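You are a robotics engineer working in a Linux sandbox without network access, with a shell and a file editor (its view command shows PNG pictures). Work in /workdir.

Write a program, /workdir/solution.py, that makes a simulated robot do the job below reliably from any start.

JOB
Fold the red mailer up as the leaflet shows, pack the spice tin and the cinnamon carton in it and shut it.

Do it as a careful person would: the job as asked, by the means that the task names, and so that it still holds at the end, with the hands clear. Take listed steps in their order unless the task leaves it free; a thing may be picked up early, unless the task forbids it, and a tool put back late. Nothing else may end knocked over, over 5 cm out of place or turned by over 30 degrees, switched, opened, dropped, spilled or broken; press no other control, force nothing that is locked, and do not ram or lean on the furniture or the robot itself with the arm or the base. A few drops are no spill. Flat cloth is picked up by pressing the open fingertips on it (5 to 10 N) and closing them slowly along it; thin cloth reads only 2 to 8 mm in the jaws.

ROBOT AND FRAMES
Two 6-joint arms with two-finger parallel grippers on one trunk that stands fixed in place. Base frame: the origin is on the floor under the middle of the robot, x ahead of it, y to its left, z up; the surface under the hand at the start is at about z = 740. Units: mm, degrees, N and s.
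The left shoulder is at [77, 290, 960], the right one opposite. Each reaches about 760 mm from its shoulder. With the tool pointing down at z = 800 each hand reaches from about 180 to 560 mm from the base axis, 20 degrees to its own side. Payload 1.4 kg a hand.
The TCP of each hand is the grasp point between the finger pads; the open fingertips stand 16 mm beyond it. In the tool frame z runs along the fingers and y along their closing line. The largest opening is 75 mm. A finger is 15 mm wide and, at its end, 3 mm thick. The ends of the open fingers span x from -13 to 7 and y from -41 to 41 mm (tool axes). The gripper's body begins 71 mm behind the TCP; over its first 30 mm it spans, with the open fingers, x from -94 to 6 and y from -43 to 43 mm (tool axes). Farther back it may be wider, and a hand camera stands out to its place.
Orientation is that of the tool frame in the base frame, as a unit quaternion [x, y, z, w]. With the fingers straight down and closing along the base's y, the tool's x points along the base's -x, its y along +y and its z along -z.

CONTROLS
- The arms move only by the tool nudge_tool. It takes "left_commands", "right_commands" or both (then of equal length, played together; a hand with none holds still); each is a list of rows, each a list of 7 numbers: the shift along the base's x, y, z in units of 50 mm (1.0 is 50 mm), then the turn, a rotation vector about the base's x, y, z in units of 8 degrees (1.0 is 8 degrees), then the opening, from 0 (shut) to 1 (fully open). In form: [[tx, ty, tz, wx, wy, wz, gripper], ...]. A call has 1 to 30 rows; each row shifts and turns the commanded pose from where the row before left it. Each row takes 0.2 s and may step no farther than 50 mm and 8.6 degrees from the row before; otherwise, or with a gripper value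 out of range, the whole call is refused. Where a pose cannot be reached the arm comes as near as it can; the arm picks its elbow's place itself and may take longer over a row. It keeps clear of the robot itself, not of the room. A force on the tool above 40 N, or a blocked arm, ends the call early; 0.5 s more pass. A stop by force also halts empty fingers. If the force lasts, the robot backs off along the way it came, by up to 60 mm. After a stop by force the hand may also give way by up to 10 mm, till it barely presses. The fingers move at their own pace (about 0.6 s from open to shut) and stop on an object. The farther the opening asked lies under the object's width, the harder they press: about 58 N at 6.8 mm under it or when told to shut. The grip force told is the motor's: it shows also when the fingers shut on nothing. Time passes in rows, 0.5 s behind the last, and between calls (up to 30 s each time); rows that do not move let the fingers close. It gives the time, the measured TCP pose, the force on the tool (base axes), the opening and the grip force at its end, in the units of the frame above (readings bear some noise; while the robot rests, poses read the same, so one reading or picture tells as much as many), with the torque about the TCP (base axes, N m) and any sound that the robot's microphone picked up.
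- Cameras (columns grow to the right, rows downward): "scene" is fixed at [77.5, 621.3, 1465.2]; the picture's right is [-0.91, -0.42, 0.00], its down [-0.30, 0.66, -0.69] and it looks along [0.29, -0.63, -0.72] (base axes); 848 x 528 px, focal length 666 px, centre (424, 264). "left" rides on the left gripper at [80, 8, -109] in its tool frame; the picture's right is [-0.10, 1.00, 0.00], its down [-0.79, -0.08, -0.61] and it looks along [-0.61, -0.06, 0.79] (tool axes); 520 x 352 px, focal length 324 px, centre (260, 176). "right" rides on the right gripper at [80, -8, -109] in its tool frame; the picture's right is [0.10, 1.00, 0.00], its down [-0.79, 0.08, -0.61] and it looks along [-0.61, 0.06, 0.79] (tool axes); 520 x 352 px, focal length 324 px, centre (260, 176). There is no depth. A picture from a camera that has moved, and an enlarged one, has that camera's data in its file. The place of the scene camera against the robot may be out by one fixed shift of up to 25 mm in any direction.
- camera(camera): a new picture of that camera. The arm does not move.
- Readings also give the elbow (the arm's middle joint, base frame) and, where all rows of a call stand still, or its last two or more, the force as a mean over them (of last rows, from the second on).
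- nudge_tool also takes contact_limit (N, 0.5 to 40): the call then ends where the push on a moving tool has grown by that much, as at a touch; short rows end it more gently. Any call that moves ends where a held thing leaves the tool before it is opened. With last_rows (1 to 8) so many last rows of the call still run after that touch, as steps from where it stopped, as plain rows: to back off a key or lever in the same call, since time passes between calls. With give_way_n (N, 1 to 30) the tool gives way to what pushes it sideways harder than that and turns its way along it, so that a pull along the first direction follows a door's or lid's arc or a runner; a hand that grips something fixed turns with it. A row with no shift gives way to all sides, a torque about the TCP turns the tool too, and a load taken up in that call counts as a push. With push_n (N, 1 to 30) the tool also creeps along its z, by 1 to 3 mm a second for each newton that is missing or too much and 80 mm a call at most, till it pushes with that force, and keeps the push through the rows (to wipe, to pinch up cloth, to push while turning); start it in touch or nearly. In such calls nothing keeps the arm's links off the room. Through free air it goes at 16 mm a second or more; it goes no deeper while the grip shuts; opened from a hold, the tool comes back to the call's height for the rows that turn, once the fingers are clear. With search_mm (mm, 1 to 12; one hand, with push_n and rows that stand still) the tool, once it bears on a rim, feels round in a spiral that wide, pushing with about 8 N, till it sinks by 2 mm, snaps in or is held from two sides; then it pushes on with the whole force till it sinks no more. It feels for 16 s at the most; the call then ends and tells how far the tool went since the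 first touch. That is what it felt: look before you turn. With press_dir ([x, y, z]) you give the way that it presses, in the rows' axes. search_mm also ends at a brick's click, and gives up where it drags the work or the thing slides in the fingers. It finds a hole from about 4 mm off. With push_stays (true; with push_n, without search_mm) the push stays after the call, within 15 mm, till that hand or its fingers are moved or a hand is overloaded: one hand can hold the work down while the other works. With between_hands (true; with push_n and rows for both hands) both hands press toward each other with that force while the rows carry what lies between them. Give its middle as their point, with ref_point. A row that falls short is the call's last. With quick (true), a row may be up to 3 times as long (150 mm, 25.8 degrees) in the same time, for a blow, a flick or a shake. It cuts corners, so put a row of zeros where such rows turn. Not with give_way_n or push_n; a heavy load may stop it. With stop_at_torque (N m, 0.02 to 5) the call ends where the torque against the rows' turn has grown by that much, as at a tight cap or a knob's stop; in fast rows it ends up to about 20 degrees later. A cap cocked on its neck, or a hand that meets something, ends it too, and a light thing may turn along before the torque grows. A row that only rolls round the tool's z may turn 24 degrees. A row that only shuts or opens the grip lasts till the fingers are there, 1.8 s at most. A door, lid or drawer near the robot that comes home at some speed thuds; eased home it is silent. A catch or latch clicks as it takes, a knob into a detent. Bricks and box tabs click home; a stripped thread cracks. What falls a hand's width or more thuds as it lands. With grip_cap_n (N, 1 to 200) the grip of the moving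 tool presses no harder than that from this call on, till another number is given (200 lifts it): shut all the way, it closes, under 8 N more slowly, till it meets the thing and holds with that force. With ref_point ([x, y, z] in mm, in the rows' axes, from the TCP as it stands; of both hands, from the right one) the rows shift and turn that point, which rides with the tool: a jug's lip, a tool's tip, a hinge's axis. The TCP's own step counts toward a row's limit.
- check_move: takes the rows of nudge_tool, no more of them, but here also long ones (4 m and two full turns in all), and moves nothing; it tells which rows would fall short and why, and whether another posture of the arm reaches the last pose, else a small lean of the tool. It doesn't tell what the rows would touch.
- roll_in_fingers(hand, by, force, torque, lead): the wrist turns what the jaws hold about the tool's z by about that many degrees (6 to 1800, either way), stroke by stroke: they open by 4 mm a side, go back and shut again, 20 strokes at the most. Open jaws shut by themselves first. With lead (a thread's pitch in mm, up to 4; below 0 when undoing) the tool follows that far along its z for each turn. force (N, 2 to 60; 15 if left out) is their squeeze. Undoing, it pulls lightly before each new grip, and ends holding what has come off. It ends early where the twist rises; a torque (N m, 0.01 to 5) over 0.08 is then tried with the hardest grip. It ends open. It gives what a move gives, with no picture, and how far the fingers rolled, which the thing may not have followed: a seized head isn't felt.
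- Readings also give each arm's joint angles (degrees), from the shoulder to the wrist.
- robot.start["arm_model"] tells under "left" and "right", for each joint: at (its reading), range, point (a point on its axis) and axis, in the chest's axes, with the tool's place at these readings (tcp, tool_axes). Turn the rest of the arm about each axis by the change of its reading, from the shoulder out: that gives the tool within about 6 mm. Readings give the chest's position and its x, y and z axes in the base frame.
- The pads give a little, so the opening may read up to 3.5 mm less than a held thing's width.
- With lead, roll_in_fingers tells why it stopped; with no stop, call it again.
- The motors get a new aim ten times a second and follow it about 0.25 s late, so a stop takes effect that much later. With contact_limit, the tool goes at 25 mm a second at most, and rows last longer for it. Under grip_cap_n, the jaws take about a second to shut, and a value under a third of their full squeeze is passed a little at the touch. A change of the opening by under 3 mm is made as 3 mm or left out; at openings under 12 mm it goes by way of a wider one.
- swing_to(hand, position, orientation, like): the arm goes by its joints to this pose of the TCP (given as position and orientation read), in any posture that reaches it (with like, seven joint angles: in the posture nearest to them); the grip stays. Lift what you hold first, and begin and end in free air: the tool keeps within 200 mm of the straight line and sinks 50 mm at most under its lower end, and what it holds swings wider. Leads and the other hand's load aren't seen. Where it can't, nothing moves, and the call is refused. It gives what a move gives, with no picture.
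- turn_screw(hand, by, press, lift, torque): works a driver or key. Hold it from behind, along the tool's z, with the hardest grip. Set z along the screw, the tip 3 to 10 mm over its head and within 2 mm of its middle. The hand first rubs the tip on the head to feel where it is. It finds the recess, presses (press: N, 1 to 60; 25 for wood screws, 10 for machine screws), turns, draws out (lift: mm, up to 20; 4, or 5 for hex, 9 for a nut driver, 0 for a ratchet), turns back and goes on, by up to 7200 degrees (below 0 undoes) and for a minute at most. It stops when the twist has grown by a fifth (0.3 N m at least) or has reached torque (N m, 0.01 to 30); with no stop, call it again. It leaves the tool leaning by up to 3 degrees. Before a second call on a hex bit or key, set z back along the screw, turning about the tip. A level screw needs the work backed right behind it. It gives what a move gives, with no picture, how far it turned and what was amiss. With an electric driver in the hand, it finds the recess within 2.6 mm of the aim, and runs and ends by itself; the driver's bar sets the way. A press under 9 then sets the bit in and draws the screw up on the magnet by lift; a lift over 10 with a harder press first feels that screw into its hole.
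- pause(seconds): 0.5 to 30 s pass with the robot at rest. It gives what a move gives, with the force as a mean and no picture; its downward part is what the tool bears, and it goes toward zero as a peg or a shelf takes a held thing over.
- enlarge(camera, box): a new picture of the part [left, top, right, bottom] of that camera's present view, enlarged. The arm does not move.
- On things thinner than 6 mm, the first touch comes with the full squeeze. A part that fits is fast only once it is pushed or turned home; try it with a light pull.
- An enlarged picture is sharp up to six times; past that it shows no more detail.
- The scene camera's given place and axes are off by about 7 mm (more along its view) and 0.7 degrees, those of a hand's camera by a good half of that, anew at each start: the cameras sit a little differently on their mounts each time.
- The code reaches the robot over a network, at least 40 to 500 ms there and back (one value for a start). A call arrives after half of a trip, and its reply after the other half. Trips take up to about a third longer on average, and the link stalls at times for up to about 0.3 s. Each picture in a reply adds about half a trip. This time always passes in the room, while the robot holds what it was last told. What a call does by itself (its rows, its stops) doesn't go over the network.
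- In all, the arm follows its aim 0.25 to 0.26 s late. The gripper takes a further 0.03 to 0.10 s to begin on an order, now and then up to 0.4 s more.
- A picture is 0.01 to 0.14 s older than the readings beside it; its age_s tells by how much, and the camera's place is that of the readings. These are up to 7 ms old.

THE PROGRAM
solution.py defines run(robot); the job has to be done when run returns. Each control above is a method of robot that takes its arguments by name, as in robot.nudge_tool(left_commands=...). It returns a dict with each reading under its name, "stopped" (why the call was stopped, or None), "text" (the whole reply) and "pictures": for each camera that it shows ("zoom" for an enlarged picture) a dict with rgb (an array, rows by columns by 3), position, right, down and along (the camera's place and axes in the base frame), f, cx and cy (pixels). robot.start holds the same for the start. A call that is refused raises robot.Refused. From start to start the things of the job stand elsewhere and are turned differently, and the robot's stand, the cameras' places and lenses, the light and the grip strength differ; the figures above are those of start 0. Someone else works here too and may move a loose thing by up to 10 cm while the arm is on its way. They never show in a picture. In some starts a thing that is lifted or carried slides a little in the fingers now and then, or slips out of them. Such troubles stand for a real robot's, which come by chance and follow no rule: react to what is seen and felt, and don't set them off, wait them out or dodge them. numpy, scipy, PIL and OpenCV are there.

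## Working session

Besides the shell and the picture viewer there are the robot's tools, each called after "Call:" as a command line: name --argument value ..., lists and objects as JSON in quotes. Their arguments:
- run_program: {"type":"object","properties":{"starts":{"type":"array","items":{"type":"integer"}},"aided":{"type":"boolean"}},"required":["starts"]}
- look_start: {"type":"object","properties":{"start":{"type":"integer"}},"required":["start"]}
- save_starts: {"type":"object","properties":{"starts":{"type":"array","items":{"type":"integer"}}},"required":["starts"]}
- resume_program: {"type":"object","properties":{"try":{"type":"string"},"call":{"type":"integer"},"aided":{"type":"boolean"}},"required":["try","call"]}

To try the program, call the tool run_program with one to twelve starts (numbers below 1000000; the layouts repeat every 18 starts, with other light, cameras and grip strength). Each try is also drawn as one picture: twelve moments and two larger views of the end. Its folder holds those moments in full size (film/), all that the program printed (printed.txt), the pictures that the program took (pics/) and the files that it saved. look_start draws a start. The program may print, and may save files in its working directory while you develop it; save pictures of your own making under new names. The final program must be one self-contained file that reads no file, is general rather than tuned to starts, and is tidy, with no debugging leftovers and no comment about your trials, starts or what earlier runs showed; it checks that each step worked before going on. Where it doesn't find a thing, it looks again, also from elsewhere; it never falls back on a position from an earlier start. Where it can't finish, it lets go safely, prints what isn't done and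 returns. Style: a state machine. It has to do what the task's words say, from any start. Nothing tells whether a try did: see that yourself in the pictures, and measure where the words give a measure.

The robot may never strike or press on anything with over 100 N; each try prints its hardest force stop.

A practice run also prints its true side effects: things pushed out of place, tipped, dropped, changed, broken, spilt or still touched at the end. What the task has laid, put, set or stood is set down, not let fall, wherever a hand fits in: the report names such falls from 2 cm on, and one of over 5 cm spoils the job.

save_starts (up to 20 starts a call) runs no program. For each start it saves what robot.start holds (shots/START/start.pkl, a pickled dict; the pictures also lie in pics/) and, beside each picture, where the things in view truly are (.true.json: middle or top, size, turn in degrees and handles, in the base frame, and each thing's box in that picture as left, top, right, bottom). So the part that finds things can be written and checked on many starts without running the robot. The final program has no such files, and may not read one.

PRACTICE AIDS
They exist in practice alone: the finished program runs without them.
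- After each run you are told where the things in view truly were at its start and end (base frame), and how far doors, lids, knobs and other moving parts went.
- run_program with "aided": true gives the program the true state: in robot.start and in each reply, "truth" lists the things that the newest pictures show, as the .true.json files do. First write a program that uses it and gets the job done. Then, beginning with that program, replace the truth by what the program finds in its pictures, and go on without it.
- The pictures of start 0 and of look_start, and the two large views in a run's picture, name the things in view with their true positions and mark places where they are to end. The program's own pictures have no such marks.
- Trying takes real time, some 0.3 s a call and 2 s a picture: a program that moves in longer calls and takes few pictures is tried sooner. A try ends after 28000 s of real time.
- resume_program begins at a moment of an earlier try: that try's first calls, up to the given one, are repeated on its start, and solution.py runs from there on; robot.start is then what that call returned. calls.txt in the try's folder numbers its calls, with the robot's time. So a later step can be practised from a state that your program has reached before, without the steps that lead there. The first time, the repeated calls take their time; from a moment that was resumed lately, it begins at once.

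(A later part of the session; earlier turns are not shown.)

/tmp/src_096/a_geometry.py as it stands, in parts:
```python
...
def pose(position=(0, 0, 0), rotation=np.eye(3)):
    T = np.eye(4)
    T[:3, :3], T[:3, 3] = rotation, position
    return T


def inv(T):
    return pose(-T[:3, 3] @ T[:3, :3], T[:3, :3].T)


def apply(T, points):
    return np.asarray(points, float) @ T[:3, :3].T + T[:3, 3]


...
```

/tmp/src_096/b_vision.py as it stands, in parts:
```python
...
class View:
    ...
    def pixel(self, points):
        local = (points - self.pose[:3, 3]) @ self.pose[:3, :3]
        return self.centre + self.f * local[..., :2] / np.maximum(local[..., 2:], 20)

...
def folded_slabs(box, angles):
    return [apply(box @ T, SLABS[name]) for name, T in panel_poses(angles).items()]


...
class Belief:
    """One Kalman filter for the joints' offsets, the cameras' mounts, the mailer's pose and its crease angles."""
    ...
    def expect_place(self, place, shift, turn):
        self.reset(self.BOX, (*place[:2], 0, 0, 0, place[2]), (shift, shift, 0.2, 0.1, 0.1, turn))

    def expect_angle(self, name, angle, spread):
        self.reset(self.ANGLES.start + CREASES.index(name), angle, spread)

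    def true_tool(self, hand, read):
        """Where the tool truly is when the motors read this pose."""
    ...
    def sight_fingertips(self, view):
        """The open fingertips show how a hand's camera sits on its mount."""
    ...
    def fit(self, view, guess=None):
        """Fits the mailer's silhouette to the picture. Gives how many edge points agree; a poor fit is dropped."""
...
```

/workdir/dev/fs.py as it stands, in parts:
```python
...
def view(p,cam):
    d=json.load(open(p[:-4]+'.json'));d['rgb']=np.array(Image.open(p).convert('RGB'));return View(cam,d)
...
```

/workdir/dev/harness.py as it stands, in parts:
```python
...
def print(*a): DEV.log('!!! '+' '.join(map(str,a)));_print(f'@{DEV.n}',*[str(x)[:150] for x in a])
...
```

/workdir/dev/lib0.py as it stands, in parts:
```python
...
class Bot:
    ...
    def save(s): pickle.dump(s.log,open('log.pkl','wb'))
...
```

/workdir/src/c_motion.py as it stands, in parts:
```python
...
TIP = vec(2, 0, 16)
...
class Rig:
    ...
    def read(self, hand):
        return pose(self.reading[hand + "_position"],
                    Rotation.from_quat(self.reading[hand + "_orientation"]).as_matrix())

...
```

View /tmp/m.png

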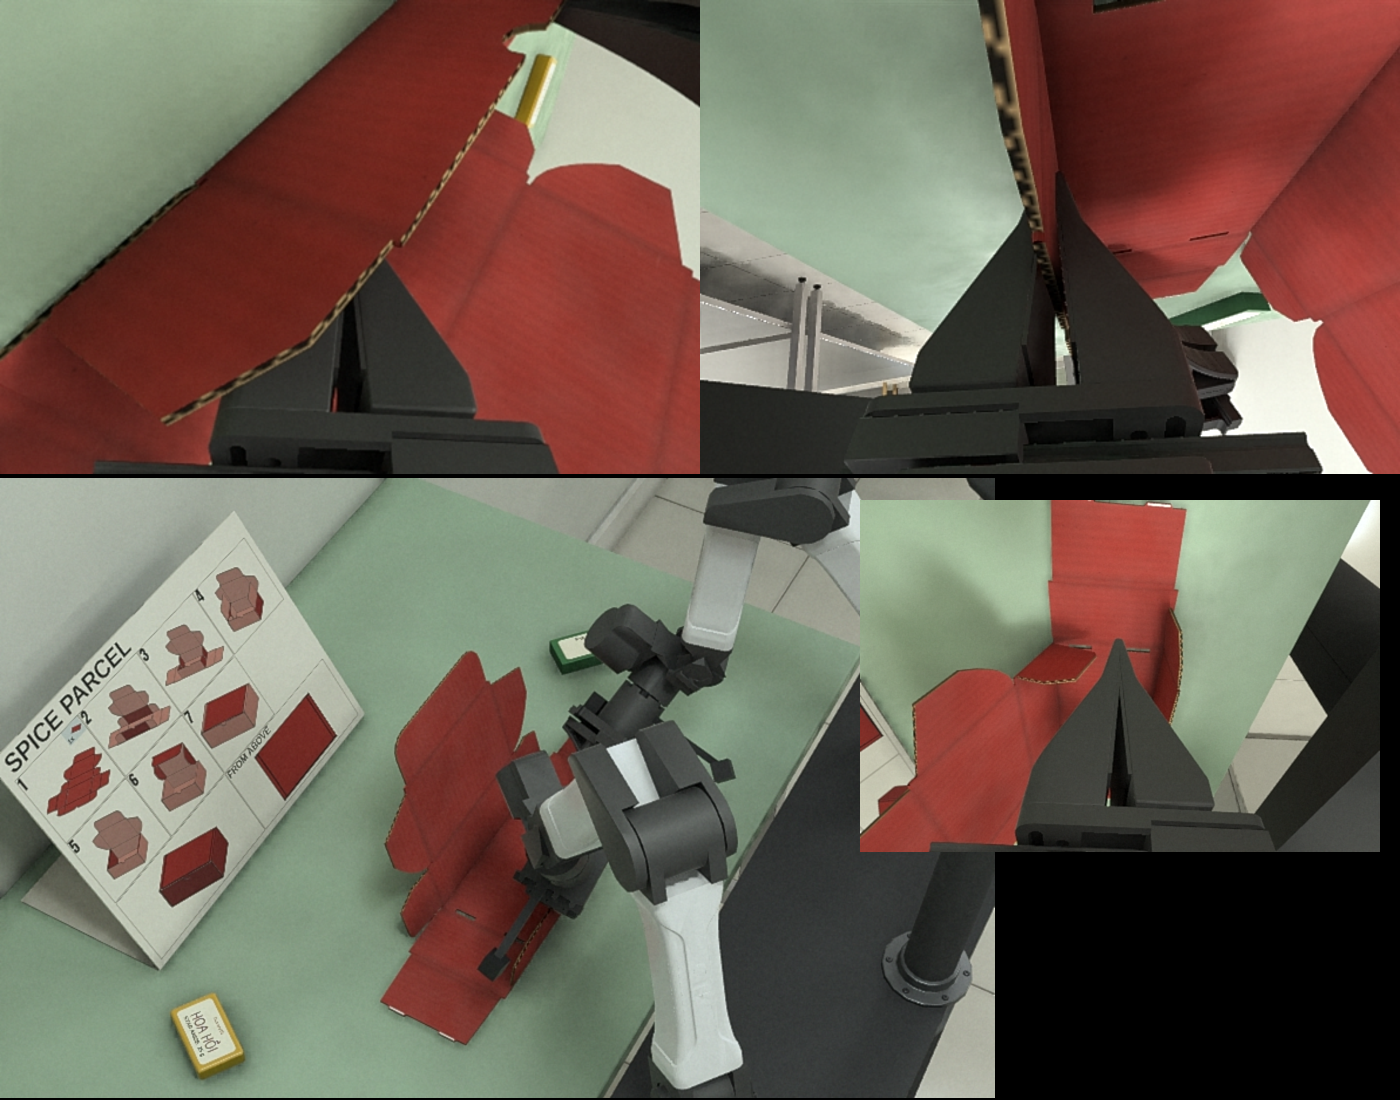

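```bash
cd /workdir && cat src/a_geometry.py | sed -n 95,204p; cat src/b_vision.py
```

```text
    mirror = vec(1, SIGN[hand], 1)
    x, z = T[:3, 0] * mirror, T[:3, 2] * mirror
    base = vec(60, 300, 960)
    wrist = T[:3, 3] * mirror - 166.5 * z - 44 * x
    out = unit((wrist - base) * vec(1, 1, 0))
    across = vec(-out[1], out[0], 0)
    link = unit(z - (z @ across) * across)
    normal = np.cross(link, across)
    shoulder, fore_end = base + 20 * out, wrist - WRIST_LINK * link
    r, h = (fore_end - shoulder) @ out, (fore_end - shoulder)[2]
    bend = np.arccos(np.clip((r * r + h * h - UPPER_ARM ** 2 - FOREARM ** 2) / (2 * UPPER_ARM * FOREARM), -1, 1))
    lift = np.arctan2(r, h) - np.arctan2(FOREARM * np.sin(bend), UPPER_ARM + FOREARM * np.cos(bend))
    elbow = shoulder + UPPER_ARM * (np.sin(lift) * out + np.cos(lift) * Z)
    pitch = np.arctan2(link @ out, link[2]) % (2 * np.pi)
    bend += np.radians(13.76)
    angles = np.degrees([-np.arctan2(out[1], out[0]), lift, bend, pitch - lift - bend,
                         np.arccos(-z @ across), np.arctan2(np.cross(normal, x) @ z, -normal @ x)])
    spare = min((angles - JOINT_LOW).min(), (JOINT_HIGH - angles).min(), (505 - np.hypot(r, h)) / 2)
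    points = np.array([base, shoulder, elbow, fore_end, wrist, wrist]) * mirror
    axes = np.array([-Z, across, across, across, normal, -z]) * mirror * SIGN[hand]
    return spare, points, axes, angles


HULL = np.array([(x, side * y, z) for side in (1, -1)
                 for x, y, z in ((110, 20, -103), (110, 20, -131), (-94, 43, -54), (-94, 43, -101),
                                 (6, 43, -71), (-74, 25, -195), (-14, 25, -195))])
TRUNK_FRONT, TRUNK_TOP = 158.0, 884.0


def room(hand, T):
    """How far a tool pose keeps from the arm's limits (degrees) and from the trunk's plate (2 mm to a degree)."""
    hull = apply(T, HULL)
    return min(arm_posture(hand, T)[0], np.maximum(hull[:, 0] - TRUNK_FRONT, hull[:, 2] - TRUNK_TOP).min() / 2)


# ---------------------------------------------------------------- the mailer
# Its frame lies on the table under the middle of the floor: u toward the lid, v to the left.

CARD = 2.8
HALF_DEPTH, HALF_WIDTH, HEIGHT, LID = 59.0, 98.3, 65.0, 114.5


def mirrored(half):
    return half + [(u, -v) for u, v in half[::-1] if v]


def blank_panels():
    """name: (parent, a point of its crease, its direction away from the crease, its outline), all when flat."""
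    panels = {
        "floor": (None, (0, 0), (0, 0), mirrored([(59, 98.3), (-59, 98.3)])),
        "front": ("floor", (-59, 0), (-1, 0), mirrored([(-59, 95.5), (-124, 95.5), (-124, 10), (-117, 7), (-114, 0)])),
        "back": ("floor", (59, 0), (1, 0), mirrored([(124, 95.5), (59, 95.5)])),
        "lid": ("back", (124, 0), (1, 0), mirrored([(238.5, 87.8), (124, 87.8)])),
        "tuck": ("lid", (238.5, 0), (1, 0),
                 mirrored([(296.5, 59), (294.7, 68.2), (289.5, 76), (281.7, 81.2), (272.5, 83), (238.5, 83)])),
    }
    ear = [(121.3, 95), (119.3, 125.5), (106, 150.2), (65.3, 150.2), (62, 146.7), (62, 95)]
    wing = [(231.3, 87), (211.8, 143.3), (174.5, 143.3), (160, 134.5), (148.7, 124.8), (138.5, 114.5),
            (131, 105), (127.5, 96), (127.5, 87)]
    for side, s in SIGN.items():
        for name, parent, v, outline in (
                ("front ear", "front", 95, [(-u, v) for u, v in ear]),
                ("back ear", "back", 95, ear),
                ("wing", "lid", 87, wing),
                ("outer", "floor", 98.3, [(60.2, 98.3), (60.2, 163.4), (-60.2, 163.4), (-60.2, 98.3)]),
                ("top", side + " outer", 163.4, [(56, 163.4), (56, 170.2), (-56, 170.2), (-56, 163.4)]),
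                ("inner", side + " top", 170.2, [(56, 170.2), (52.7, 233.3), (-52.7, 233.3), (-56, 170.2)])):
            panels[f"{side} {name}"] = (parent, (0, s * v), (0, s), [(a, s * b) for a, b in outline])
    return {name: (parent, vec(*crease, CARD / 2), vec(*away, 0), np.array(outline, float))
            for name, (parent, crease, away, outline) in panels.items()}


PANELS = blank_panels()
CREASES = [name for name in PANELS if name != "floor"]
CREASE_AXIS = {name: np.cross(PANELS[name][2], Z) for name in CREASES}


def side_flap(side):
    """The three creases over which a side flap rolls up into a double wall."""
    return [f"{side} {name}" for name in ("outer", "top", "inner")]


def panel_poses(angles):
    """Where each panel's flat coordinates lie in the mailer's frame when it is folded by these angles."""
    poses = {"floor": np.eye(4)}
    for name in CREASES:
        parent, crease = PANELS[name][:2]
        poses[name] = poses[parent] @ about(crease, CREASE_AXIS[name], angles.get(name, 0.0))
    return poses


def slab(outline, low, high):
    return np.array([[(u, v, z) for u, v in outline] for z in (low, high)], float)


SLABS = {name: slab(panel[3], 0, CARD) for name, panel in PANELS.items()}

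# The open box, its upright lid and the wings as blocks (middle, half size); the open hand as balls (x, y, z, radius).
BLOCKS = np.array([((0, 0, 33), (62, 100, 35)), ((59, 0, 150), (8, 88, 90)), ((59, 0, 120), (8, 144, 56))])
BALLS = np.array([(x, side * y, z, radius) for side in (1, -1) for x, y, z, radius in (
    (-3, 39, 6, 10), (-5, 42, -25, 15), (-10, 43, -58, 19), (-66, 18, -80, 30), (-25, 18, -95, 28),
    (85, 0, -115, 30), (35, 0, -120, 28), (-44, 0, -135, 36))])


def gap_to_box(hand, T, box):
    """How far the hand and the forearm keep from the open box at this pose."""
    elbow, fore_end, wrist = arm_posture(hand, T)[1][2:5]
    balls = np.vstack([apply(T, BALLS[:, :3]), wrist, np.linspace(fore_end, elbow, 5)])
    outside = np.maximum(abs(apply(inv(box), balls)[:, None] - BLOCKS[:, 0]) - BLOCKS[:, 1], 0)
    return (np.linalg.norm(outside, axis=2).min(1) - np.r_[BALLS[:, 3], [36] * 6]).min()


# ---------------------------------------------------------------- pictures

class View:
    """A picture with the pose of its camera, sorted into red card, bright background and dark robot."""

    def __init__(self, camera, picture):
        self.camera = camera
        self.rgb = np.asarray(picture["rgb"], np.float32)
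        self.f, self.centre = picture["f"], vec(picture["cx"], picture["cy"])
        self.told = pose(picture["position"], frame(picture["along"], np.asarray(picture["right"], float)))
        self.pose = self.told
        self.smooth = cv2.GaussianBlur(self.rgb, (0, 0), 0.8)
        red = redness(self.smooth)
        bright = self.smooth[..., 1] > 0.45 * np.percentile(self.smooth[..., 1], 92)
        self.card = (red > 0.25).astype(np.float32) - ((red < 0.18) & bright)

    def pixel(self, points):
        local = (points - self.pose[:3, 3]) @ self.pose[:3, :3]
        return self.centre + self.f * local[..., :2] / np.maximum(local[..., 2:], 20)

    def on_level(self, pixels, z):
        rays = np.column_stack([(pixels - self.centre) / self.f, np.ones(len(pixels))]) @ self.pose[:3, :3].T
        return self.pose[:3, 3] + rays * (z - self.pose[2, 3]) / np.minimum(rays[:, 2:], -1e-3)

    def pixel_rates(self, points, normals):
        """How fast each point's pixel moves along its normal under a twist of the point (shift, turn)."""
        local = (points - self.pose[:3, 3]) @ self.pose[:3, :3]
        depth = local[:, 2:]
        rate = self.f / depth * np.column_stack([normals, -(normals * local[:, :2] / depth).sum(1)])
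        rate = rate @ self.pose[:3, :3].T
        return np.hstack([rate, np.cross(points, rate)])

    def silhouette(self, slabs, scale=1):
        mask = np.zeros((self.rgb.shape[0] * scale, self.rgb.shape[1] * scale), np.uint8)
        for solid in slabs:
            corners = np.clip(self.pixel(solid) * scale - 0.5, -9000, 9000)
            cv2.fillConvexPoly(mask, cv2.convexHull(np.round(corners.reshape(-1, 2) * 16).astype(np.int32)), 1, shift=4)
        return mask

    def covers(self, slabs, points):
        """Which points the slabs would hide or back, also beyond the picture's border."""
        wide = copy.copy(self)
        wide.f = self.f / 3
        return sample(wide.silhouette(slabs), wide.pixel(points[None]))[0] > 0


def redness(rgb):
    return (rgb[..., 0] - rgb[..., 1]) / (rgb[..., 0] + rgb[..., 1] + 10)


def sample(image, pixels):
    pixels = (pixels - 0.5).astype(np.float32)
    return cv2.remap(image, pixels[..., 0], pixels[..., 1], cv2.INTER_LINEAR)


def folded_slabs(box, angles):
    return [apply(box @ T, SLABS[name]) for name, T in panel_poses(angles).items()]


def rim_samples(spacing=5.0):
    """Points along the panels' rims, in pairs on both faces, with the rim's direction and the panel's number."""
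    rows = []
    for number, (_, _, _, outline) in enumerate(PANELS.values()):
        for a, b in zip(outline, np.roll(outline, -1, 0)):
            count = int(np.linalg.norm(b - a) / spacing)
            rows += [(*(a + (b - a) * (i + 0.5) / count), z, *unit(b - a), 0, number)
                     for i in range(count) for z in (0, CARD)]
    rows = np.array(rows)
    return rows[:, :3], rows[:, 3:6], rows[:, 6].astype(int)


def carried_by(name):
    return {name} | carried_by(PANELS[name][0]) if name else set()


RIM, RIM_DIRECTION, RIM_PANEL = rim_samples()
RIM_SENSE = np.sign([cv2.contourArea(np.float32(panel[3]), True) for panel in PANELS.values()])
RIM_TURNS_WITH = np.array([[crease in carried_by(name) for crease in CREASES] for name in PANELS])[RIM_PANEL]


def outline_points(view, box, angles):
    """The rim points that lie on the mailer's silhouette: their numbers, places, pixels and outward normals."""
    poses = (box @ np.array([*map(panel_poses(angles).get, PANELS)]))[RIM_PANEL]
    points = np.einsum("nij,nj->ni", poses[:, :3, :3], RIM) + poses[:, :3, 3]
    pixels = view.pixel(points)
    along = view.pixel(points + np.einsum("nij,nj->ni", poses[:, :3, :3], RIM_DIRECTION)) - pixels
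    normals = along[:, ::-1] * (1, -1) / (np.linalg.norm(along, axis=1)[:, None] + 1e-9)
    probes = pixels[:, None] + normals[:, None] * vec(-4, -2.5, -0.9, 0.9, 2.5, 4)[:, None]
    covered = sample(view.silhouette(folded_slabs(box, angles), 2), 2 * probes) > 0
    outward = covered[:, 1:3].all(1) & ~covered[:, 3:].any(1)
    inward = covered[:, 3:5].all(1) & ~covered[:, :3].any(1)
    normals[inward] *= -1
    outermost = ((pixels - pixels[np.arange(len(pixels)) ^ 1]) * normals).sum(1) >= 0
    in_picture = ((pixels > 5) & (pixels < vec(*view.rgb.shape[1::-1]) - 5)).all(1)
    numbers = np.flatnonzero((outward | inward) & outermost & in_picture)
    return numbers, points[numbers], pixels[numbers], normals[numbers]


def card_edges(view, pixels, normals, reach):
    """How far along each normal, within its reach, red card gives way to the background; NaN where it doesn't."""
    steps = np.arange(-np.ceil(reach.max()) - 3, np.ceil(reach.max()) + 3.1, 0.5)
    colours = sample(view.rgb, pixels[:, None] + steps[:, None] * normals[:, None])
    green, red = colours[..., 1], redness(colours)
    valid = (red[:, :-12] > 0.22) & (red[:, 12:] < 0.1) & (green[:, 12:] > 1.5 * green[:, :-12] + 15)
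    offset = steps[6:-6] / reach[:, None]
    strength = (green[:, 7:-5] - green[:, 5:-7]) * np.exp(-offset ** 2) * (valid & (abs(offset) <= 1))
    rows, window = np.arange(len(pixels))[:, None], strength.argmax(1)[:, None] + np.arange(2, 11)
    weight = np.maximum(green[rows, window + 1] - green[rows, window - 1], 0) ** 2 + 1e-6
    return np.where(strength.max(1) > 2, (weight * steps[window]).sum(1) / weight.sum(1), np.nan)


def fingertip_pixel(view, expected):
    """The apex of the dark fingertip near the expected pixel, or None."""
    corner = np.round(expected - (24, 22)).astype(int)
    patch = cv2.resize(view.rgb[corner[1]:corner[1] + 44, corner[0]:corner[0] + 48, 0], None, fx=4, fy=4)
    dark, light = np.percentile(patch[-24:], 3), np.percentile(patch[:100], 25)
    count, labels = cv2.connectedComponents((patch < (dark + light) / 2).astype(np.uint8))
    if light < 1.6 * dark + 10 or count < 2:
        return None
    ys, xs = np.nonzero(labels == np.bincount(labels[-1], minlength=count)[1:].argmax() + 1)
    top = ys < ys.min() + 12
    if ys.min() == 0 or not 170 < top.sum() < 380:
        return None
    return corner + (vec(xs[top].mean(), ys[top].mean()) + 0.5) / 4


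# ---------------------------------------------------------------- what the robot believes

def turn_twists(points, axes):
    axes = np.radians(axes)
    return np.hstack([np.cross(points, axes), axes])


def frame_twists(T):
    axes = T[:3, :3].T
    return np.vstack([np.hstack([axes, 0 * axes]), turn_twists(T[:3, 3], axes)])


class Belief:
    """One Kalman filter for the joints' offsets, the cameras' mounts, the mailer's pose and its crease angles."""

    JOINTS = {"left": slice(0, 6), "right": slice(6, 12)}
    MOUNT = {"left": slice(12, 18), "right": slice(18, 24), "scene": slice(24, 30)}
    JITTER, BOX, ANGLES = slice(30, 36), slice(36, 42), slice(42, 58)
    APEX = vec(3.4, 39.0, 15.2)

    def __init__(self, told_mounts):
        self.told_mount = told_mounts
        self.state = np.zeros(58)
        self.cov = np.diag(np.r_[[0.5, 0.8, 1, 1.3, 1.4, 2.2] * 2, [3, 3, 3, 0.3, 0.3, 0.3] * 2,
                                 [13, 13, 13, 0.6, 0.6, 0.6], [0.1] * 28] ** 2)

    def reset(self, where, values, spread):
        where = np.atleast_1d(np.arange(len(self.state))[where])
        self.state[where] = values
        self.cov[where], self.cov[:, where] = 0, 0
        self.cov[where, where] = np.square(spread)

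    @property
    def place(self):
        """The mailer's x, y and heading."""
        return self.state[self.BOX][[0, 1, 5]]

    @property
    def box(self):
        x, y, z, roll, pitch, heading = self.state[self.BOX]
        return pose((x, y, TABLE + z), rot(Z, heading) @ rot((roll, pitch, 0), 1.0))

    @property
    def angles(self):
        return dict(zip(CREASES, self.state[self.ANGLES]))

    def expect_place(self, place, shift, turn):
        self.reset(self.BOX, (*place[:2], 0, 0, 0, place[2]), (shift, shift, 0.2, 0.1, 0.1, turn))

    def expect_angle(self, name, angle, spread):
        self.reset(self.ANGLES.start + CREASES.index(name), angle, spread)

    def true_tool(self, hand, read):
        """Where the tool truly is when the motors read this pose."""
        _, points, axes, _ = arm_posture(hand, read)
        weight = (axes * np.cross(apply(read, (-40, 0, -110)) - points, -Z)).sum(1)
        sag = vec(0, 0.0009, 0.0018, 0.009, 0, 0) * weight + vec(0, 0, 0, 0, 0.35, 0.3) * np.tanh(weight / 11)
        for point, axis, offset in reversed(list(zip(points, axes, self.state[self.JOINTS[hand]] + sag))):
            read = about(point, axis, offset) @ read
        return read

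    def reading_for(self, hand, wanted):
        read = wanted
        for _ in range(2):
            read = wanted @ inv(self.true_tool(hand, read)) @ read
        return read

    def aim_view(self, view):
        """Sets the view's camera pose, and gives the twist of the picture's content for each part of the state."""
        twists = np.zeros((len(self.state), 6))
        view.pose = view.told
        if view.camera in HANDS:
            read = view.told @ inv(self.told_mount[view.camera])
            view.pose = self.true_tool(view.camera, read) @ self.told_mount[view.camera]
            twists[self.JOINTS[view.camera]] = -turn_twists(*arm_posture(view.camera, read)[1:3])
        view.pose = view.pose @ twist(self.state[self.MOUNT[view.camera]]) @ twist(self.state[self.JITTER])
        twists[self.MOUNT[view.camera]] = twists[self.JITTER] = -frame_twists(view.pose)
        return twists

    def sight_fingertips(self, view):
        """The open fingertips show how a hand's camera sits on its mount."""
        mount = self.MOUNT[view.camera]
        for side in (1, -1):
            tip = np.tile(self.APEX * (1, side, 1), (2, 1))
            view.pose = self.told_mount[view.camera] @ twist(self.state[mount])
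            expected = view.pixel(tip[0])
            seen = fingertip_pixel(view, expected)
            if seen is None:
                continue
            rates = np.zeros((2, len(self.state)))
            rates[:, mount] = -view.pixel_rates(tip, np.eye(2)) @ frame_twists(view.pose).T
            spread = rates @ self.cov @ rates.T + 0.6 ** 2 * np.eye(2)
            if (seen - expected) @ np.linalg.solve(spread, seen - expected) < 16:
                gain = self.cov @ rates.T @ np.linalg.inv(spread)
                self.state = self.state + gain @ (seen - expected)
                self.cov = self.cov - gain @ rates @ self.cov

    def fit(self, view, guess=None):
        """Fits the mailer's silhouette to the picture. Gives how many edge points agree; a poor fit is dropped."""
        jitter = 0.1 if view.camera == "scene" else 1.0
        self.reset(self.JITTER, 0, jitter * vec(0.9, 0.9, 0.9, 0.2, 0.2, 0.2))
        prior, prior_weight, cov = self.state.copy(), np.linalg.inv(self.cov), self.cov
        if guess is not None:
            self.state[self.BOX][[0, 1, 5]] = guess
        for limit in (30, 24, 18, 11, 7, 4, 3, 3):
            twists, box, poses = self.aim_view(view), self.box, panel_poses(self.angles)
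            twists[self.BOX] = frame_twists(box)
            twists[self.BOX][:3, :3] = np.eye(3)
            creases = [(box @ poses[name], name) for name in CREASES]
            twists[self.ANGLES] = turn_twists([apply(T, PANELS[name][1]) for T, name in creases],
                                              [T[:3, :3] @ CREASE_AXIS[name] for T, name in creases])
            numbers, points, pixels, normals = outline_points(view, box, self.angles)
            if len(numbers) < 12:
                self.state = prior
                return 0
            rates = view.pixel_rates(points, normals) @ twists.T
            rates[:, self.ANGLES] *= RIM_TURNS_WITH[numbers]
            reach = np.clip(3 * np.sqrt(((rates @ self.cov) * rates).sum(1)), 3, limit)
            miss = card_edges(view, pixels, normals, reach)
            found = ~np.isnan(miss)
            rates, miss, scale = rates[found], miss[found], reach[found] / 4
            step = np.zeros(len(prior))
            for _ in range(4):
                weight = 0.4 / (scale ** 2 + (miss - rates @ step) ** 2)
                cov = np.linalg.inv(prior_weight + rates.T @ (rates * weight[:, None]))
                step = cov @ (rates.T @ (weight * miss) - prior_weight @ (self.state - prior))
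            self.state = self.state + step
        in_sight = (sample(view.card, pixels[:, None] + normals[:, None] * vec(-4, 4)[:, None]) != 0).all(1)
        close = int((abs(miss) < 1.5).sum())
        if close > max(0.55 * in_sight.sum(), 12):
            self.cov = cov
        else:
            self.state, close = prior, 0
        self.aim_view(view)
        return close

    def agreement(self, views, angles):
        """Red pixels less background pixels that the mailer would cover if it were folded by these angles."""
        return sum(float((view.card * view.silhouette(folded_slabs(self.box, angles))).sum()) for view in views)

    def scan_angle(self, views, name, candidates):
        """Takes the crease's angle that explains the pictures best; for an outer wall, the flap's curl as well."""
        names, shapes = [name], candidates[:, None]
        if name.endswith("outer"):
            names = side_flap(name.split()[0])
            shapes = np.array([(angle, curl, curl) for angle in candidates for curl in range(0, 91, 6)])
        scores = np.array([self.agreement(views, {**self.angles, **dict(zip(names, shape))}) for shape in shapes])
        near_best = shapes[scores > scores.max() - 40]
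        best = near_best[abs(near_best - [*map(self.angles.get, names)]).sum(1).argmin()]
        for crease, angle, span in zip(names, best, np.ptp(near_best, axis=0)):
            self.expect_angle(crease, angle, 3 + span / 3)

    def search_place(self, views, middle, shift, turn):
        """The place, within this shift and turn of the middle, where the mailer explains the pictures best."""
        poses = np.array([*map(panel_poses(self.angles).get, PANELS)])[RIM_PANEL[::10]]
        outward = np.cross(RIM_DIRECTION[::10], Z) * RIM_SENSE[RIM_PANEL[::10], None]
        inner, outer = (np.einsum("nij,nj->ni", poses[:, :3, :3], RIM[::10] + margin * outward) + poses[:, :3, 3]
                        for margin in (-7, 9))
        maps = [cv2.GaussianBlur(view.card, (0, 0), 1.5) for view in views]
        for view in views:
            self.aim_view(view)
        for step, step_turn in ((14, 6), (4, 2)):
            offsets = np.arange(-shift, shift + 1, step)
            spots = np.array([(middle[0] + a, middle[1] + b, TABLE) for a in offsets for b in offsets])
            best = (-np.inf, middle)
            for heading in middle[2] + np.arange(-turn, turn + 1, step_turn):
                box, score = pose((*middle[:2], TABLE), rot(Z, heading)), 0
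                for view, image in zip(views, maps):
                    free = ~view.covers(folded_slabs(box, self.angles), apply(box, outer))
                    for points, sign in ((inner, 1), (outer[free], -1)):
                        seen = sign * sample(image, view.pixel(spots[:, None] + points @ box[:3, :3].T))
                        score = score + np.minimum(seen, 0.3 * seen).sum(1)
                best = max(best, (score.max(), (*spots[score.argmax(), :2], heading)))
            middle, shift, turn = best[1], 16, 6
        return vec(*middle)
```

```bash
cd /workdir && cat dev/fs.py; cat dev/build.py; ls dev; ls runs | tail -40 | tr '\n' ' '
```

```text
import sys,glob,pickle,json,re,time
exec(''.join(open(f).read() for f in sorted(glob.glob('src/*.py'))))
from PIL import Image
np.set_printoptions(precision=0,suppress=True,linewidth=200)
def load(r):
    pics=[p for p in sorted(glob.glob(r+'/pics/*.png')) if '/000_' not in p]
    out=[];prev='';st={};state=''
    for l in open(r+'/trace.txt'):
        if l.startswith('---'): state=l.split()[1]
        m=re.match(r' *(\d+) +[\d.]+ (\w+) (\w*)',l)
        if not m: continue
        if m[2]=='camera': out.append((int(m[1]),m[3],prev,state,dict(st)))
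        else:
            prev=m[2]
            for n,v in re.findall(r' (\w+)=(-?\d+)',l): st[n]=int(v)
    assert len(out)==len(pics),(r,len(out),len(pics))
    return [(*o,p) for o,p in zip(out,pics)]
def view(p,cam):
    d=json.load(open(p[:-4]+'.json'));d['rgb']=np.array(Image.open(p).convert('RGB'));return View(cam,d)
if __name__=='__main__':
  for r in sys.argv[1:]:
    snaps=pickle.load(open(r+'/snaps.pkl','rb'));o=[]
    try: L=load(r)
    except AssertionError as e: print('skip',e);continue
    for n,cam,prev,state,st,p in L:
        if not state.endswith('_wall') or prev not in('wall_stands','prop_back'): continue
        k=min(k for k in snaps if k>=n) if prev=='wall_stands' else max(k for k in snaps if k<n)
        b=Belief.__new__(Belief);b.__dict__.update(pickle.loads(snaps[k])['belief'])
        v=view(p,cam);b.aim_view(v);S=cam[0].upper()
        if prev=='wall_stands':
            for c in side_flap(cam): b.expect_angle(c,50,5)
        else: b.scan_angle([v],'back',np.arange(20,97,4.))
        t=time.time();b.scan_angle([v],cam+' outer',np.arange(0,93,4.));t=time.time()-t
        o.append(f"{n}{cam[0]}{prev[0]} {[round(b.angles[c]) for c in side_flap(cam)]} true {[st.get(S+x,0) for x in('OW','WT','IW')]}"+(f" fit{b.fit(v)}" if prev[0]=='p' else ''))
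    print(r[5:],' | '.join(o).replace(', ',','),f'{t:.1f}s')
"""build.py [extra.py ...] [--resume RUN CALL] [--begin STATE] [--stop a,b] [--final]"""
import sys,glob,pickle,base64,zlib
a=sys.argv[1:]
def opt(n,k):
    if n not in a: return None
    i=a.index(n);v=a[i+1:i+1+k];del a[i:i+1+k];return v
res,beg,stop,final=opt('--resume',2),opt('--begin',1),opt('--stop',1),opt('--final',0)
src=''.join(open(f).read() for f in sorted(glob.glob('src/*.py')))
if final is None:
    R=None
    if res:
        run=sorted(glob.glob('runs/%s*'%res[0]))[-1];R=base64.b64encode(zlib.compress(pickle.load(open(run+'/snaps.pkl','rb'))[int(res[1])])).decode();print(run)
    src+='\nRESUME=%r\nBEGIN=%r\nSTOP=%r\n'%(R,beg and beg[0],stop[0].split(',') if stop else [])+open('dev/harness.py').read()+''.join('\n'+open('dev/'+f).read() for f in a)
compile(src,'solution.py','exec');open('solution.py','w').write(src)
a1.py
a10.py
a11.py
a2.py
a3.py
a4.py
a5.py
a6.py
a7.py
a8.py
a9.py
build.py
bw.py
cl.py
e1.py
e2.py
e3.py
e4.py
e5.py
e6.py
ea.py
fs.py
ft.py
geo0.py
hand.py
harness.py
ld.py
lib0.py
lp.py
mk.py
mk2.sh
mock.py
model.py
mont.py
pnp.pkl
pnp.py
pr.py
r1.py
rect.py
sv.py
t1.py
tk.sh
tr.sh
w.py
wrap.py
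ws.py
x1.py
x10.py
x11.py
x12.py
x13.py
x14.py
x2.py
x3.py
x4.py
x5.py
x6.py
x7.py
x8.py
x9.py
x91.py
092_start108 092_start110 092_start112 092_start115 092_start116 092_start117 092_start118 092_start120 092_start121 092_start123 092_start124 092_start125 093_start121 094_start127 094_start128 094_start129 094_start131 094_start132 094_start137 094_start140 094_start142 094_start143 094_start146 094_start148 094_start154 095_start129 096_start200 096_start201 096_start202 096_start203 096_start204 096_start205 096_start206 096_start207 096_start208 096_start209 096_start210 096_start211 097_start209 098_start209 
```

```bash
cd /workdir && cat > /tmp/q.py <<'E'
import sys; sys.argv=['x']
exec(open('dev/fs.py').read().split("if __name__")[0])
np.set_printoptions(precision=1,suppress=True)
d='runs/098_start209/pics/';d0='runs/096_start209/pics/'
v=view(d+'187_right.png','right');vl=view(d+'188_left.png','left')
R=pose((356.0, -68.7, 776.8),Rotation.from_quat([0.137, 0.868, 0.475, 0.049]).as_matrix())
L=pose((328.2, 56.3, 782.2),Rotation.from_quat([0.698, 0.664, -0.138, 0.229]).as_matrix())
b=Belief({'right':inv(R)@v.told,'left':inv(L)@vl.told})
b.sight_fingertips(view(d0+'003_right.png','right'));b.sight_fingertips(view(d0+'002_left.png','left'))
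print(b.state[12:24])
def truth(b):
    b.expect_place((397,11.3,-0.5),0.3,0.2)
    for n,a in {'front':83.6,'back':75.2,'right front ear':-2.5,'right back ear':-10,'left back ear':-6.6}.items(): b.expect_angle(n,a,0.3)
    b.expect_angle('lid',0,5);b.expect_angle('left wing',0,8)
truth(b)
w=view(d0+'180_right.png','right');print(b.fit(w),b.fit(w),b.state[6:12])
print('tip by lookout only',apply(inv(b.box)@b.true_tool('right',R),TIP))
print(b.fit(v),b.fit(v),b.state[6:12],b.state[30:36])
print('tip',apply(inv(b.box)@b.true_tool('right',R),TIP))
im=v.rgb.astype(np.uint8).copy()
for s in folded_slabs(b.box,b.angles):
    for f in s: cv2.polylines(im,[np.round(v.pixel(f)).astype(np.int32)],True,(255,255,0),1)
Image.fromarray(im).resize((1040,704)).save('/tmp/m.png')
E
python3 /tmp/q.py
```

```text
[ 0.   0.   0.   0.   0.   0.  -0.8  1.1  0.3 -0.  -0.   0. ]
104 103 [ 0.1 -0.3 -0.1 -1.4  0.2  0.6]
tip by lookout only [-37.5 -66.3  28.2]
100 100 [ 0.5 -1.2  1.  -2.3  0.5  1.5] [ 0.4 -0.1 -0.2 -0.1  0.   0.2]
tip [-40.  -65.   31.3]
```

View /tmp/m.png

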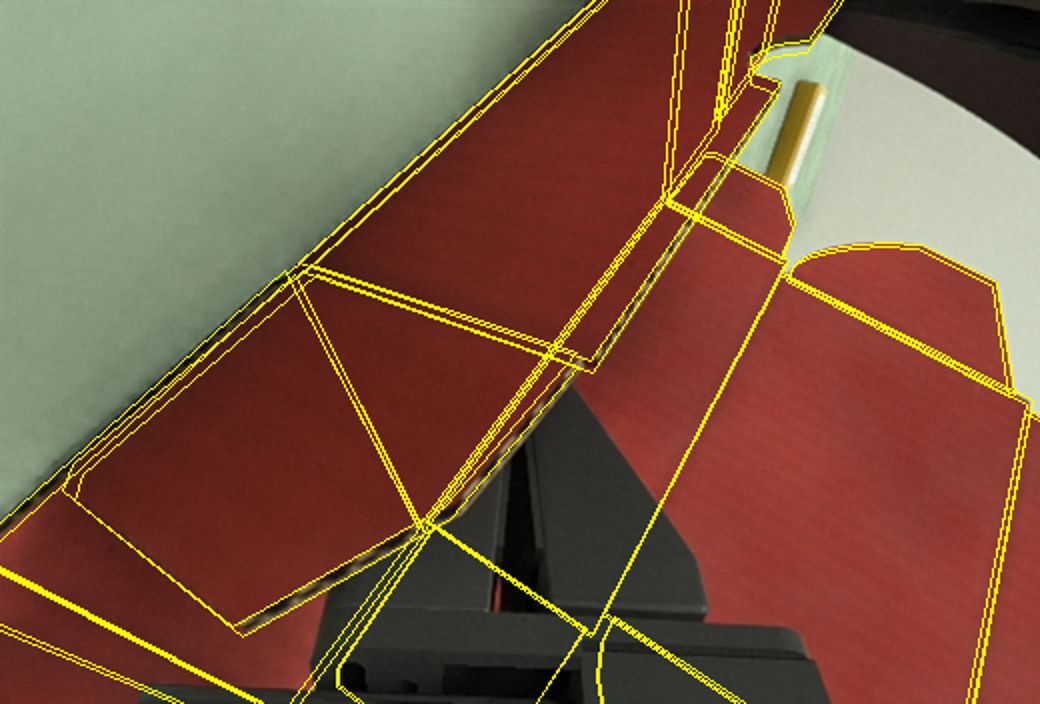

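```bash
cd /workdir && cat dev/harness.py | head -90; grep -n -m14 -A0 "ears\|camera" runs/097_start209/trace.txt | tail -3; awk '/--- raise_front/,/--- left_wall/' runs/097_start209/trace.txt | cut -c1-220 | tail -34
```

```text
import pickle,base64,zlib,traceback
np.set_printoptions(precision=1,suppress=True,linewidth=200)
class Dev:
    """wraps the robot: counts calls, keeps truth, writes trace"""
    def __init__(s,robot):
        s.robot=robot;s.start=robot.start;s.Refused=robot.Refused;s.n=0;s.truth={};s.t=open('trace.txt','w');s.snaps={};s.job=None;s.note(robot.start);s.pics=[]
    def note(s,r):
        for t in r.get('truth',[]): s.truth[t['name'].replace('red mailer ','')]=t
    def angles(s):
        if 'red mailer' not in s.truth: return ''
        ab=lambda n:''.join(w[0] for w in n.split()).upper() if ' ' in n else n
        m=s.truth['red mailer']
        return f"[{m['centre'][0]:.0f} {m['centre'][1]:.0f} {m['centre'][2]:.0f} {m['yaw']+90:.0f} t{m['tilt']}] "+s.changed()
    def changed(s):
        ab=lambda n:''.join(w[0] for w in n.split()).upper() if ' ' in n else n
        out=[];old=s.__dict__.setdefault('shown',{})
        for n,t in sorted(s.truth.items()):
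            if 'now' in t and abs(t['now']-old.get(n,0))>1.4: out.append(f"{ab(n)}={t['now']:.0f}");old[n]=t['now']
            if n in('spice tin','cinnamon carton'):
                c=np.r_[t['centre'],t['yaw'],t['tilt']]
                if abs(c-old.get(n,0)).max()>1.5:
                    m=s.truth['red mailer'];q=(c[:3]-(*m['centre'][:2],740))@rot(Z,m['yaw']+90);old[n]=c
                    out.append(f"{n.split()[1]}{c.astype(int)}"+(f"in{q.round().astype(int)}" if abs(q[:2]).max()<120 else ''))
        return ' '.join(out)
    def log(s,t):
        p=s.__dict__.pop('pending',None)
        if p:
            g=s.job.rig;Bi=inv(g.belief.box)
            for h in HANDS: p=p.replace('{LAG'+h+'}','lag%s'%np.round(g.lag(h)@Bi[:3,:3].T).astype(int))
            s.t.write(p+'\n')
        if t and '{LAG' in t: s.pending=t
        elif t: s.t.write(t+'\n')
        s.t.flush()
    def __getattr__(s,name):
        def f(**kw):
            s.log('');r=getattr(s.robot,name)(**kw);s.n+=1;s.note(r);g=s.job.rig;old=g.reading;g.reading={**old,**r};t=f"{s.n:3d} {r.get('time_s',0):5.1f} {caller() if name=='nudge_tool' else name} "
            Bi=inv(g.belief.box)
            for h in HANDS:
                if h+'_commands' in kw: t+=f"{h[0]}:{np.round(apply(Bi@g.tool(h),TIP)).astype(int)} {'{LAG'+h+'}'} F{np.round(r[h+'_wrist_force']@Bi[:3,:3].T).astype(int)} w{r[h+'_gripper_width']:.0f} "+(f"T{np.round(100*np.array(r[h+'_ft_torque'])@Bi[:3,:3].T).astype(int)} " if caller()=='settle' else '')
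            if 'camera' in kw: t+=kw['camera']+' '
            for k,v in r.items():
                if (v is not None) and not(k.startswith(('left_','right_','chest','left joints','right joints')) or k in('time_s','text','pictures','truth','arm_model','taken')): t+=f"<{k[:200 if 'lean' in k else 22]}:{str(v)[:75] if 'reach' not in k else str(v)[:30]+'..'+str(v)[str(v).find('short by'):][:150]}> "
            for w in('click','thud','crack','sound','hear'):
                if w in r.get('text','') and w not in t: i=r['text'].index(w);t+=f"<TEXT {r['text'][max(0,i-30):i+40]!r}> "
            s.log(t+(s.angles() if 'camera' not in kw else ''));g.reading=old
            return r
        return f
    def snap(s,state):
        j=s.job;g=j.rig
        d=dict(job={k:v for k,v in j.__dict__.items() if k not in('rig','step','load')},belief=g.belief.__dict__,aim=g.aim,row=g.row,sense=g.sense,clicks=g.clicks,reading={k:v for k,v in g.reading.items() if k not in('pictures','truth','text')},truth=s.truth,n=s.n,state=state)
        s.snaps[s.n]=pickle.dumps(d);pickle.dump(s.snaps,open('snaps.pkl','wb'));s.log(f'--- {state} @{s.n}')
import sys
def caller():
    f=sys._getframe(2)
    while f.f_code.co_name in('call','send','run','braced','try_run','carry'): f=f.f_back
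    return f.f_code.co_name
_fit=Belief.fit
def fit_dbg(self,view,guess=None):
    DEV.log('')
    r=_fit(self,view,guess);im=np.ascontiguousarray(view.rgb[...,::-1].astype(np.uint8))
    for sl in folded_slabs(self.box,self.angles): cv2.polylines(im,[np.round((np.clip(view.pixel(sl[1]),-2000,2000)-.5)*8).astype(np.int32)],1,(0,255,255),1,cv2.LINE_AA,3)
    cv2.imwrite(f'fit_{DEV.n:03d}_{view.camera}.jpg',im)
    DEV.log(f"    fit {view.camera[0]}{r} {self.place} "+' '.join(f"{''.join(w[0] for w in n.split())}={a:.0f}" for n,a in self.angles.items() if abs(a)>1.5))
    return r
Belief.fit=fit_dbg
def shot(cam='scene',P=(0,0,40),half=170):
    g=DEV.job.rig
    if cam!='scene': return DEV.camera(camera=cam)
    v=View.__new__(View);v.__dict__.update(DEV.job.scene_view);P=apply(g.belief.box,P);u=v.pixel(P);w=half*v.f/((P-v.pose[:3,3])@v.pose[:3,2])
    DEV.enlarge(camera='scene',box=[int(x) for x in(max(0,u[0]-w*1.6),max(0,u[1]-w),min(848,u[0]+w*1.6),min(528,u[1]+w))])
_true_up=Rig.true_up
def true_up_dbg(self,hand):
    DEV.log('');a=self.aim[hand];_true_up(self,hand)
    if a is not self.aim[hand]: DEV.log(f"    trued {hand} {(self.aim[hand]-a)[:3,3]} {turn_between(a,self.aim[hand])}")
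Rig.true_up=true_up_dbg
class Halt(Exception): pass
_sight=Ware.sight
def sight_dbg(self,view,inside=False):
    r=_sight(self,view,inside);DEV.log('');t=DEV.truth.get(self.name)
    DEV.log(f"    sight {self.name[:5]} {view.camera} {r[0]} mis {r[1]:.1f}"+(f" err {r[0][:2]-t['centre'][:2]}" if t and r[0] is not None else ''))
    return r
Ware.sight=sight_dbg
_print=print
def print(*a): DEV.log('!!! '+' '.join(map(str,a)));_print(f'@{DEV.n}',*[str(x)[:150] for x in a])
def run(robot):
    global DEV
    DEV=Dev(robot)
    if RESUME:
        d=pickle.loads(zlib.decompress(base64.b64decode(RESUME)));job=Job.__new__(Job)
        job.__dict__.update(slides=Counter(),snags=0,snagged=False,holder=None,load=None,last_seen={},set_in=set(),visits=dict.fromkeys(STEPS,0),near_edge=d['job'].get('table_edge',200),far_edge=600,creased=True);d['job'].pop('bench',None);job.__dict__.update(d['job']);job.visits=Counter(job.visits);old='snags' not in d['job']
38: 26   0.0 camera right 
--
42: 29   0.0 camera left 
132   0.0 camera right 
    fit r110 [400.   15.5   0.3] f=86 b=74 lbe=-5 lw=3 rbe=-5
--- right_ears @132
133 267.4 fold_ears r:[-31 -75  31] lag[ 7 -3  0] F[ 1 -1  1] w0 [401 13 742 -1 t0] RFE=123
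134 268.4 fold_ears r:[-43 -64  31] lag[ 9 -2  0] F[ 2 -1 -2] w0 [401 13 742 -1 t0] RFE=149
135 273.1 pause [401 13 742 -1 t0] 
136 274.7 fold_ears r:[ -10 -185   47] lag[0 0 3] F[ 2 -1 -2] w0 [401 13 741 -1 t0] RFE=86
137 279.7 fold_ears r:[ 53 -65  38] lag[-9 -1 -8] F[-5 -3  4] w0 [401 13 742 -1 t0] BW=58 RBE=143
138 284.3 pause [401 13 742 -1 t0] 
139 286.4 fold_ears r:[  14 -184   53] lag[-4 -1 -3] F[-1  2  0] w0 [401 13 742 -1 t0] BW=62 RBE=82
140 288.6 fold_ears r:[ -49 -125  152] lag[-1  0 -2] F[-4 -3 -1] w75 [401 13 742 -1 t0] 
141   0.0 camera right 
    fit r137 [398.1  17.3   0.3] f=86 b=63 lbe=-5 lw=3 rfe=88 rbe=86
142 291.9 fold_ears r:[   1 -215  159] lag[-1  0  1] F[-4 -1 -2] w0 [401 13 742 -1 t0] 
143   0.0 camera right 
    fit r132 [400.8  17.    0.7] f=86 b=63 lbe=-5 lw=3 rfe=88 rbe=85
--- left_ears @143
144 296.4 hold_front r:[-62 -58  26] lag[1 0 0] F[-2 -1  3] w2 [403 14 742 0 t0] 
145 298.1 hold_front r:[-62 -60  24] lag[1 2 2] F[-4 -2 22] w2 [403 14 742 0 t0] 
146 301.1 release_front l:[-72  43 106] lag[-4 -1  0] F[ 1  0 -1] w40 [403 14 741 0 t0] FW=85
147 307.7 fold_ears l:[-36  70  29] lag[6 2 2] F[ 2  1 -2] w0 [405 13 741 -1 t0] LFE=144
148 308.6 fold_ears l:[-42  63  30] lag[8 3 1] F[ 2  0 -5] w0 [405 13 741 -1 t0] LFE=159
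149 313.2 pause [405 13 741 -1 t0] 
150 314.9 fold_ears l:[-10 184  47] lag[0 1 3] F[-3 -4  2] w0 [405 13 741 -1 t0] LFE=92
151 319.9 fold_ears l:[52 67 36] lag[-8 -1 -6] F[-4  2  4] w0 [405 13 741 -1 t0] BW=60 LBE=141
152 324.5 pause [405 13 741 -1 t0] 
153 326.5 fold_ears l:[ 11 187  50] lag[-1 -2  0] F[-3 -2  2] w0 [405 13 741 -1 t0] BW=63 LBE=81
154 328.7 fold_ears l:[-48 126 151] lag[-2 -1 -1] F[-2  3 -1] w75 [405 13 741 -1 t0] 
155   0.0 camera left 
    fit l128 [402.4  16.5   0.4] f=86 b=63 lfe=88 lbe=87 lw=3 rfe=88 rbe=84
156 332.4 fold_ears l:[  0 216 159] lag[ 0 -1  1] F[1 0 1] w0 [405 13 741 -1 t0] 
157   0.0 camera left 
    fit l127 [406.6  17.8   0.6] f=86 b=63 lfe=88 lbe=86 lw=3 rfe=88 rbe=84
--- left_wall @157
```

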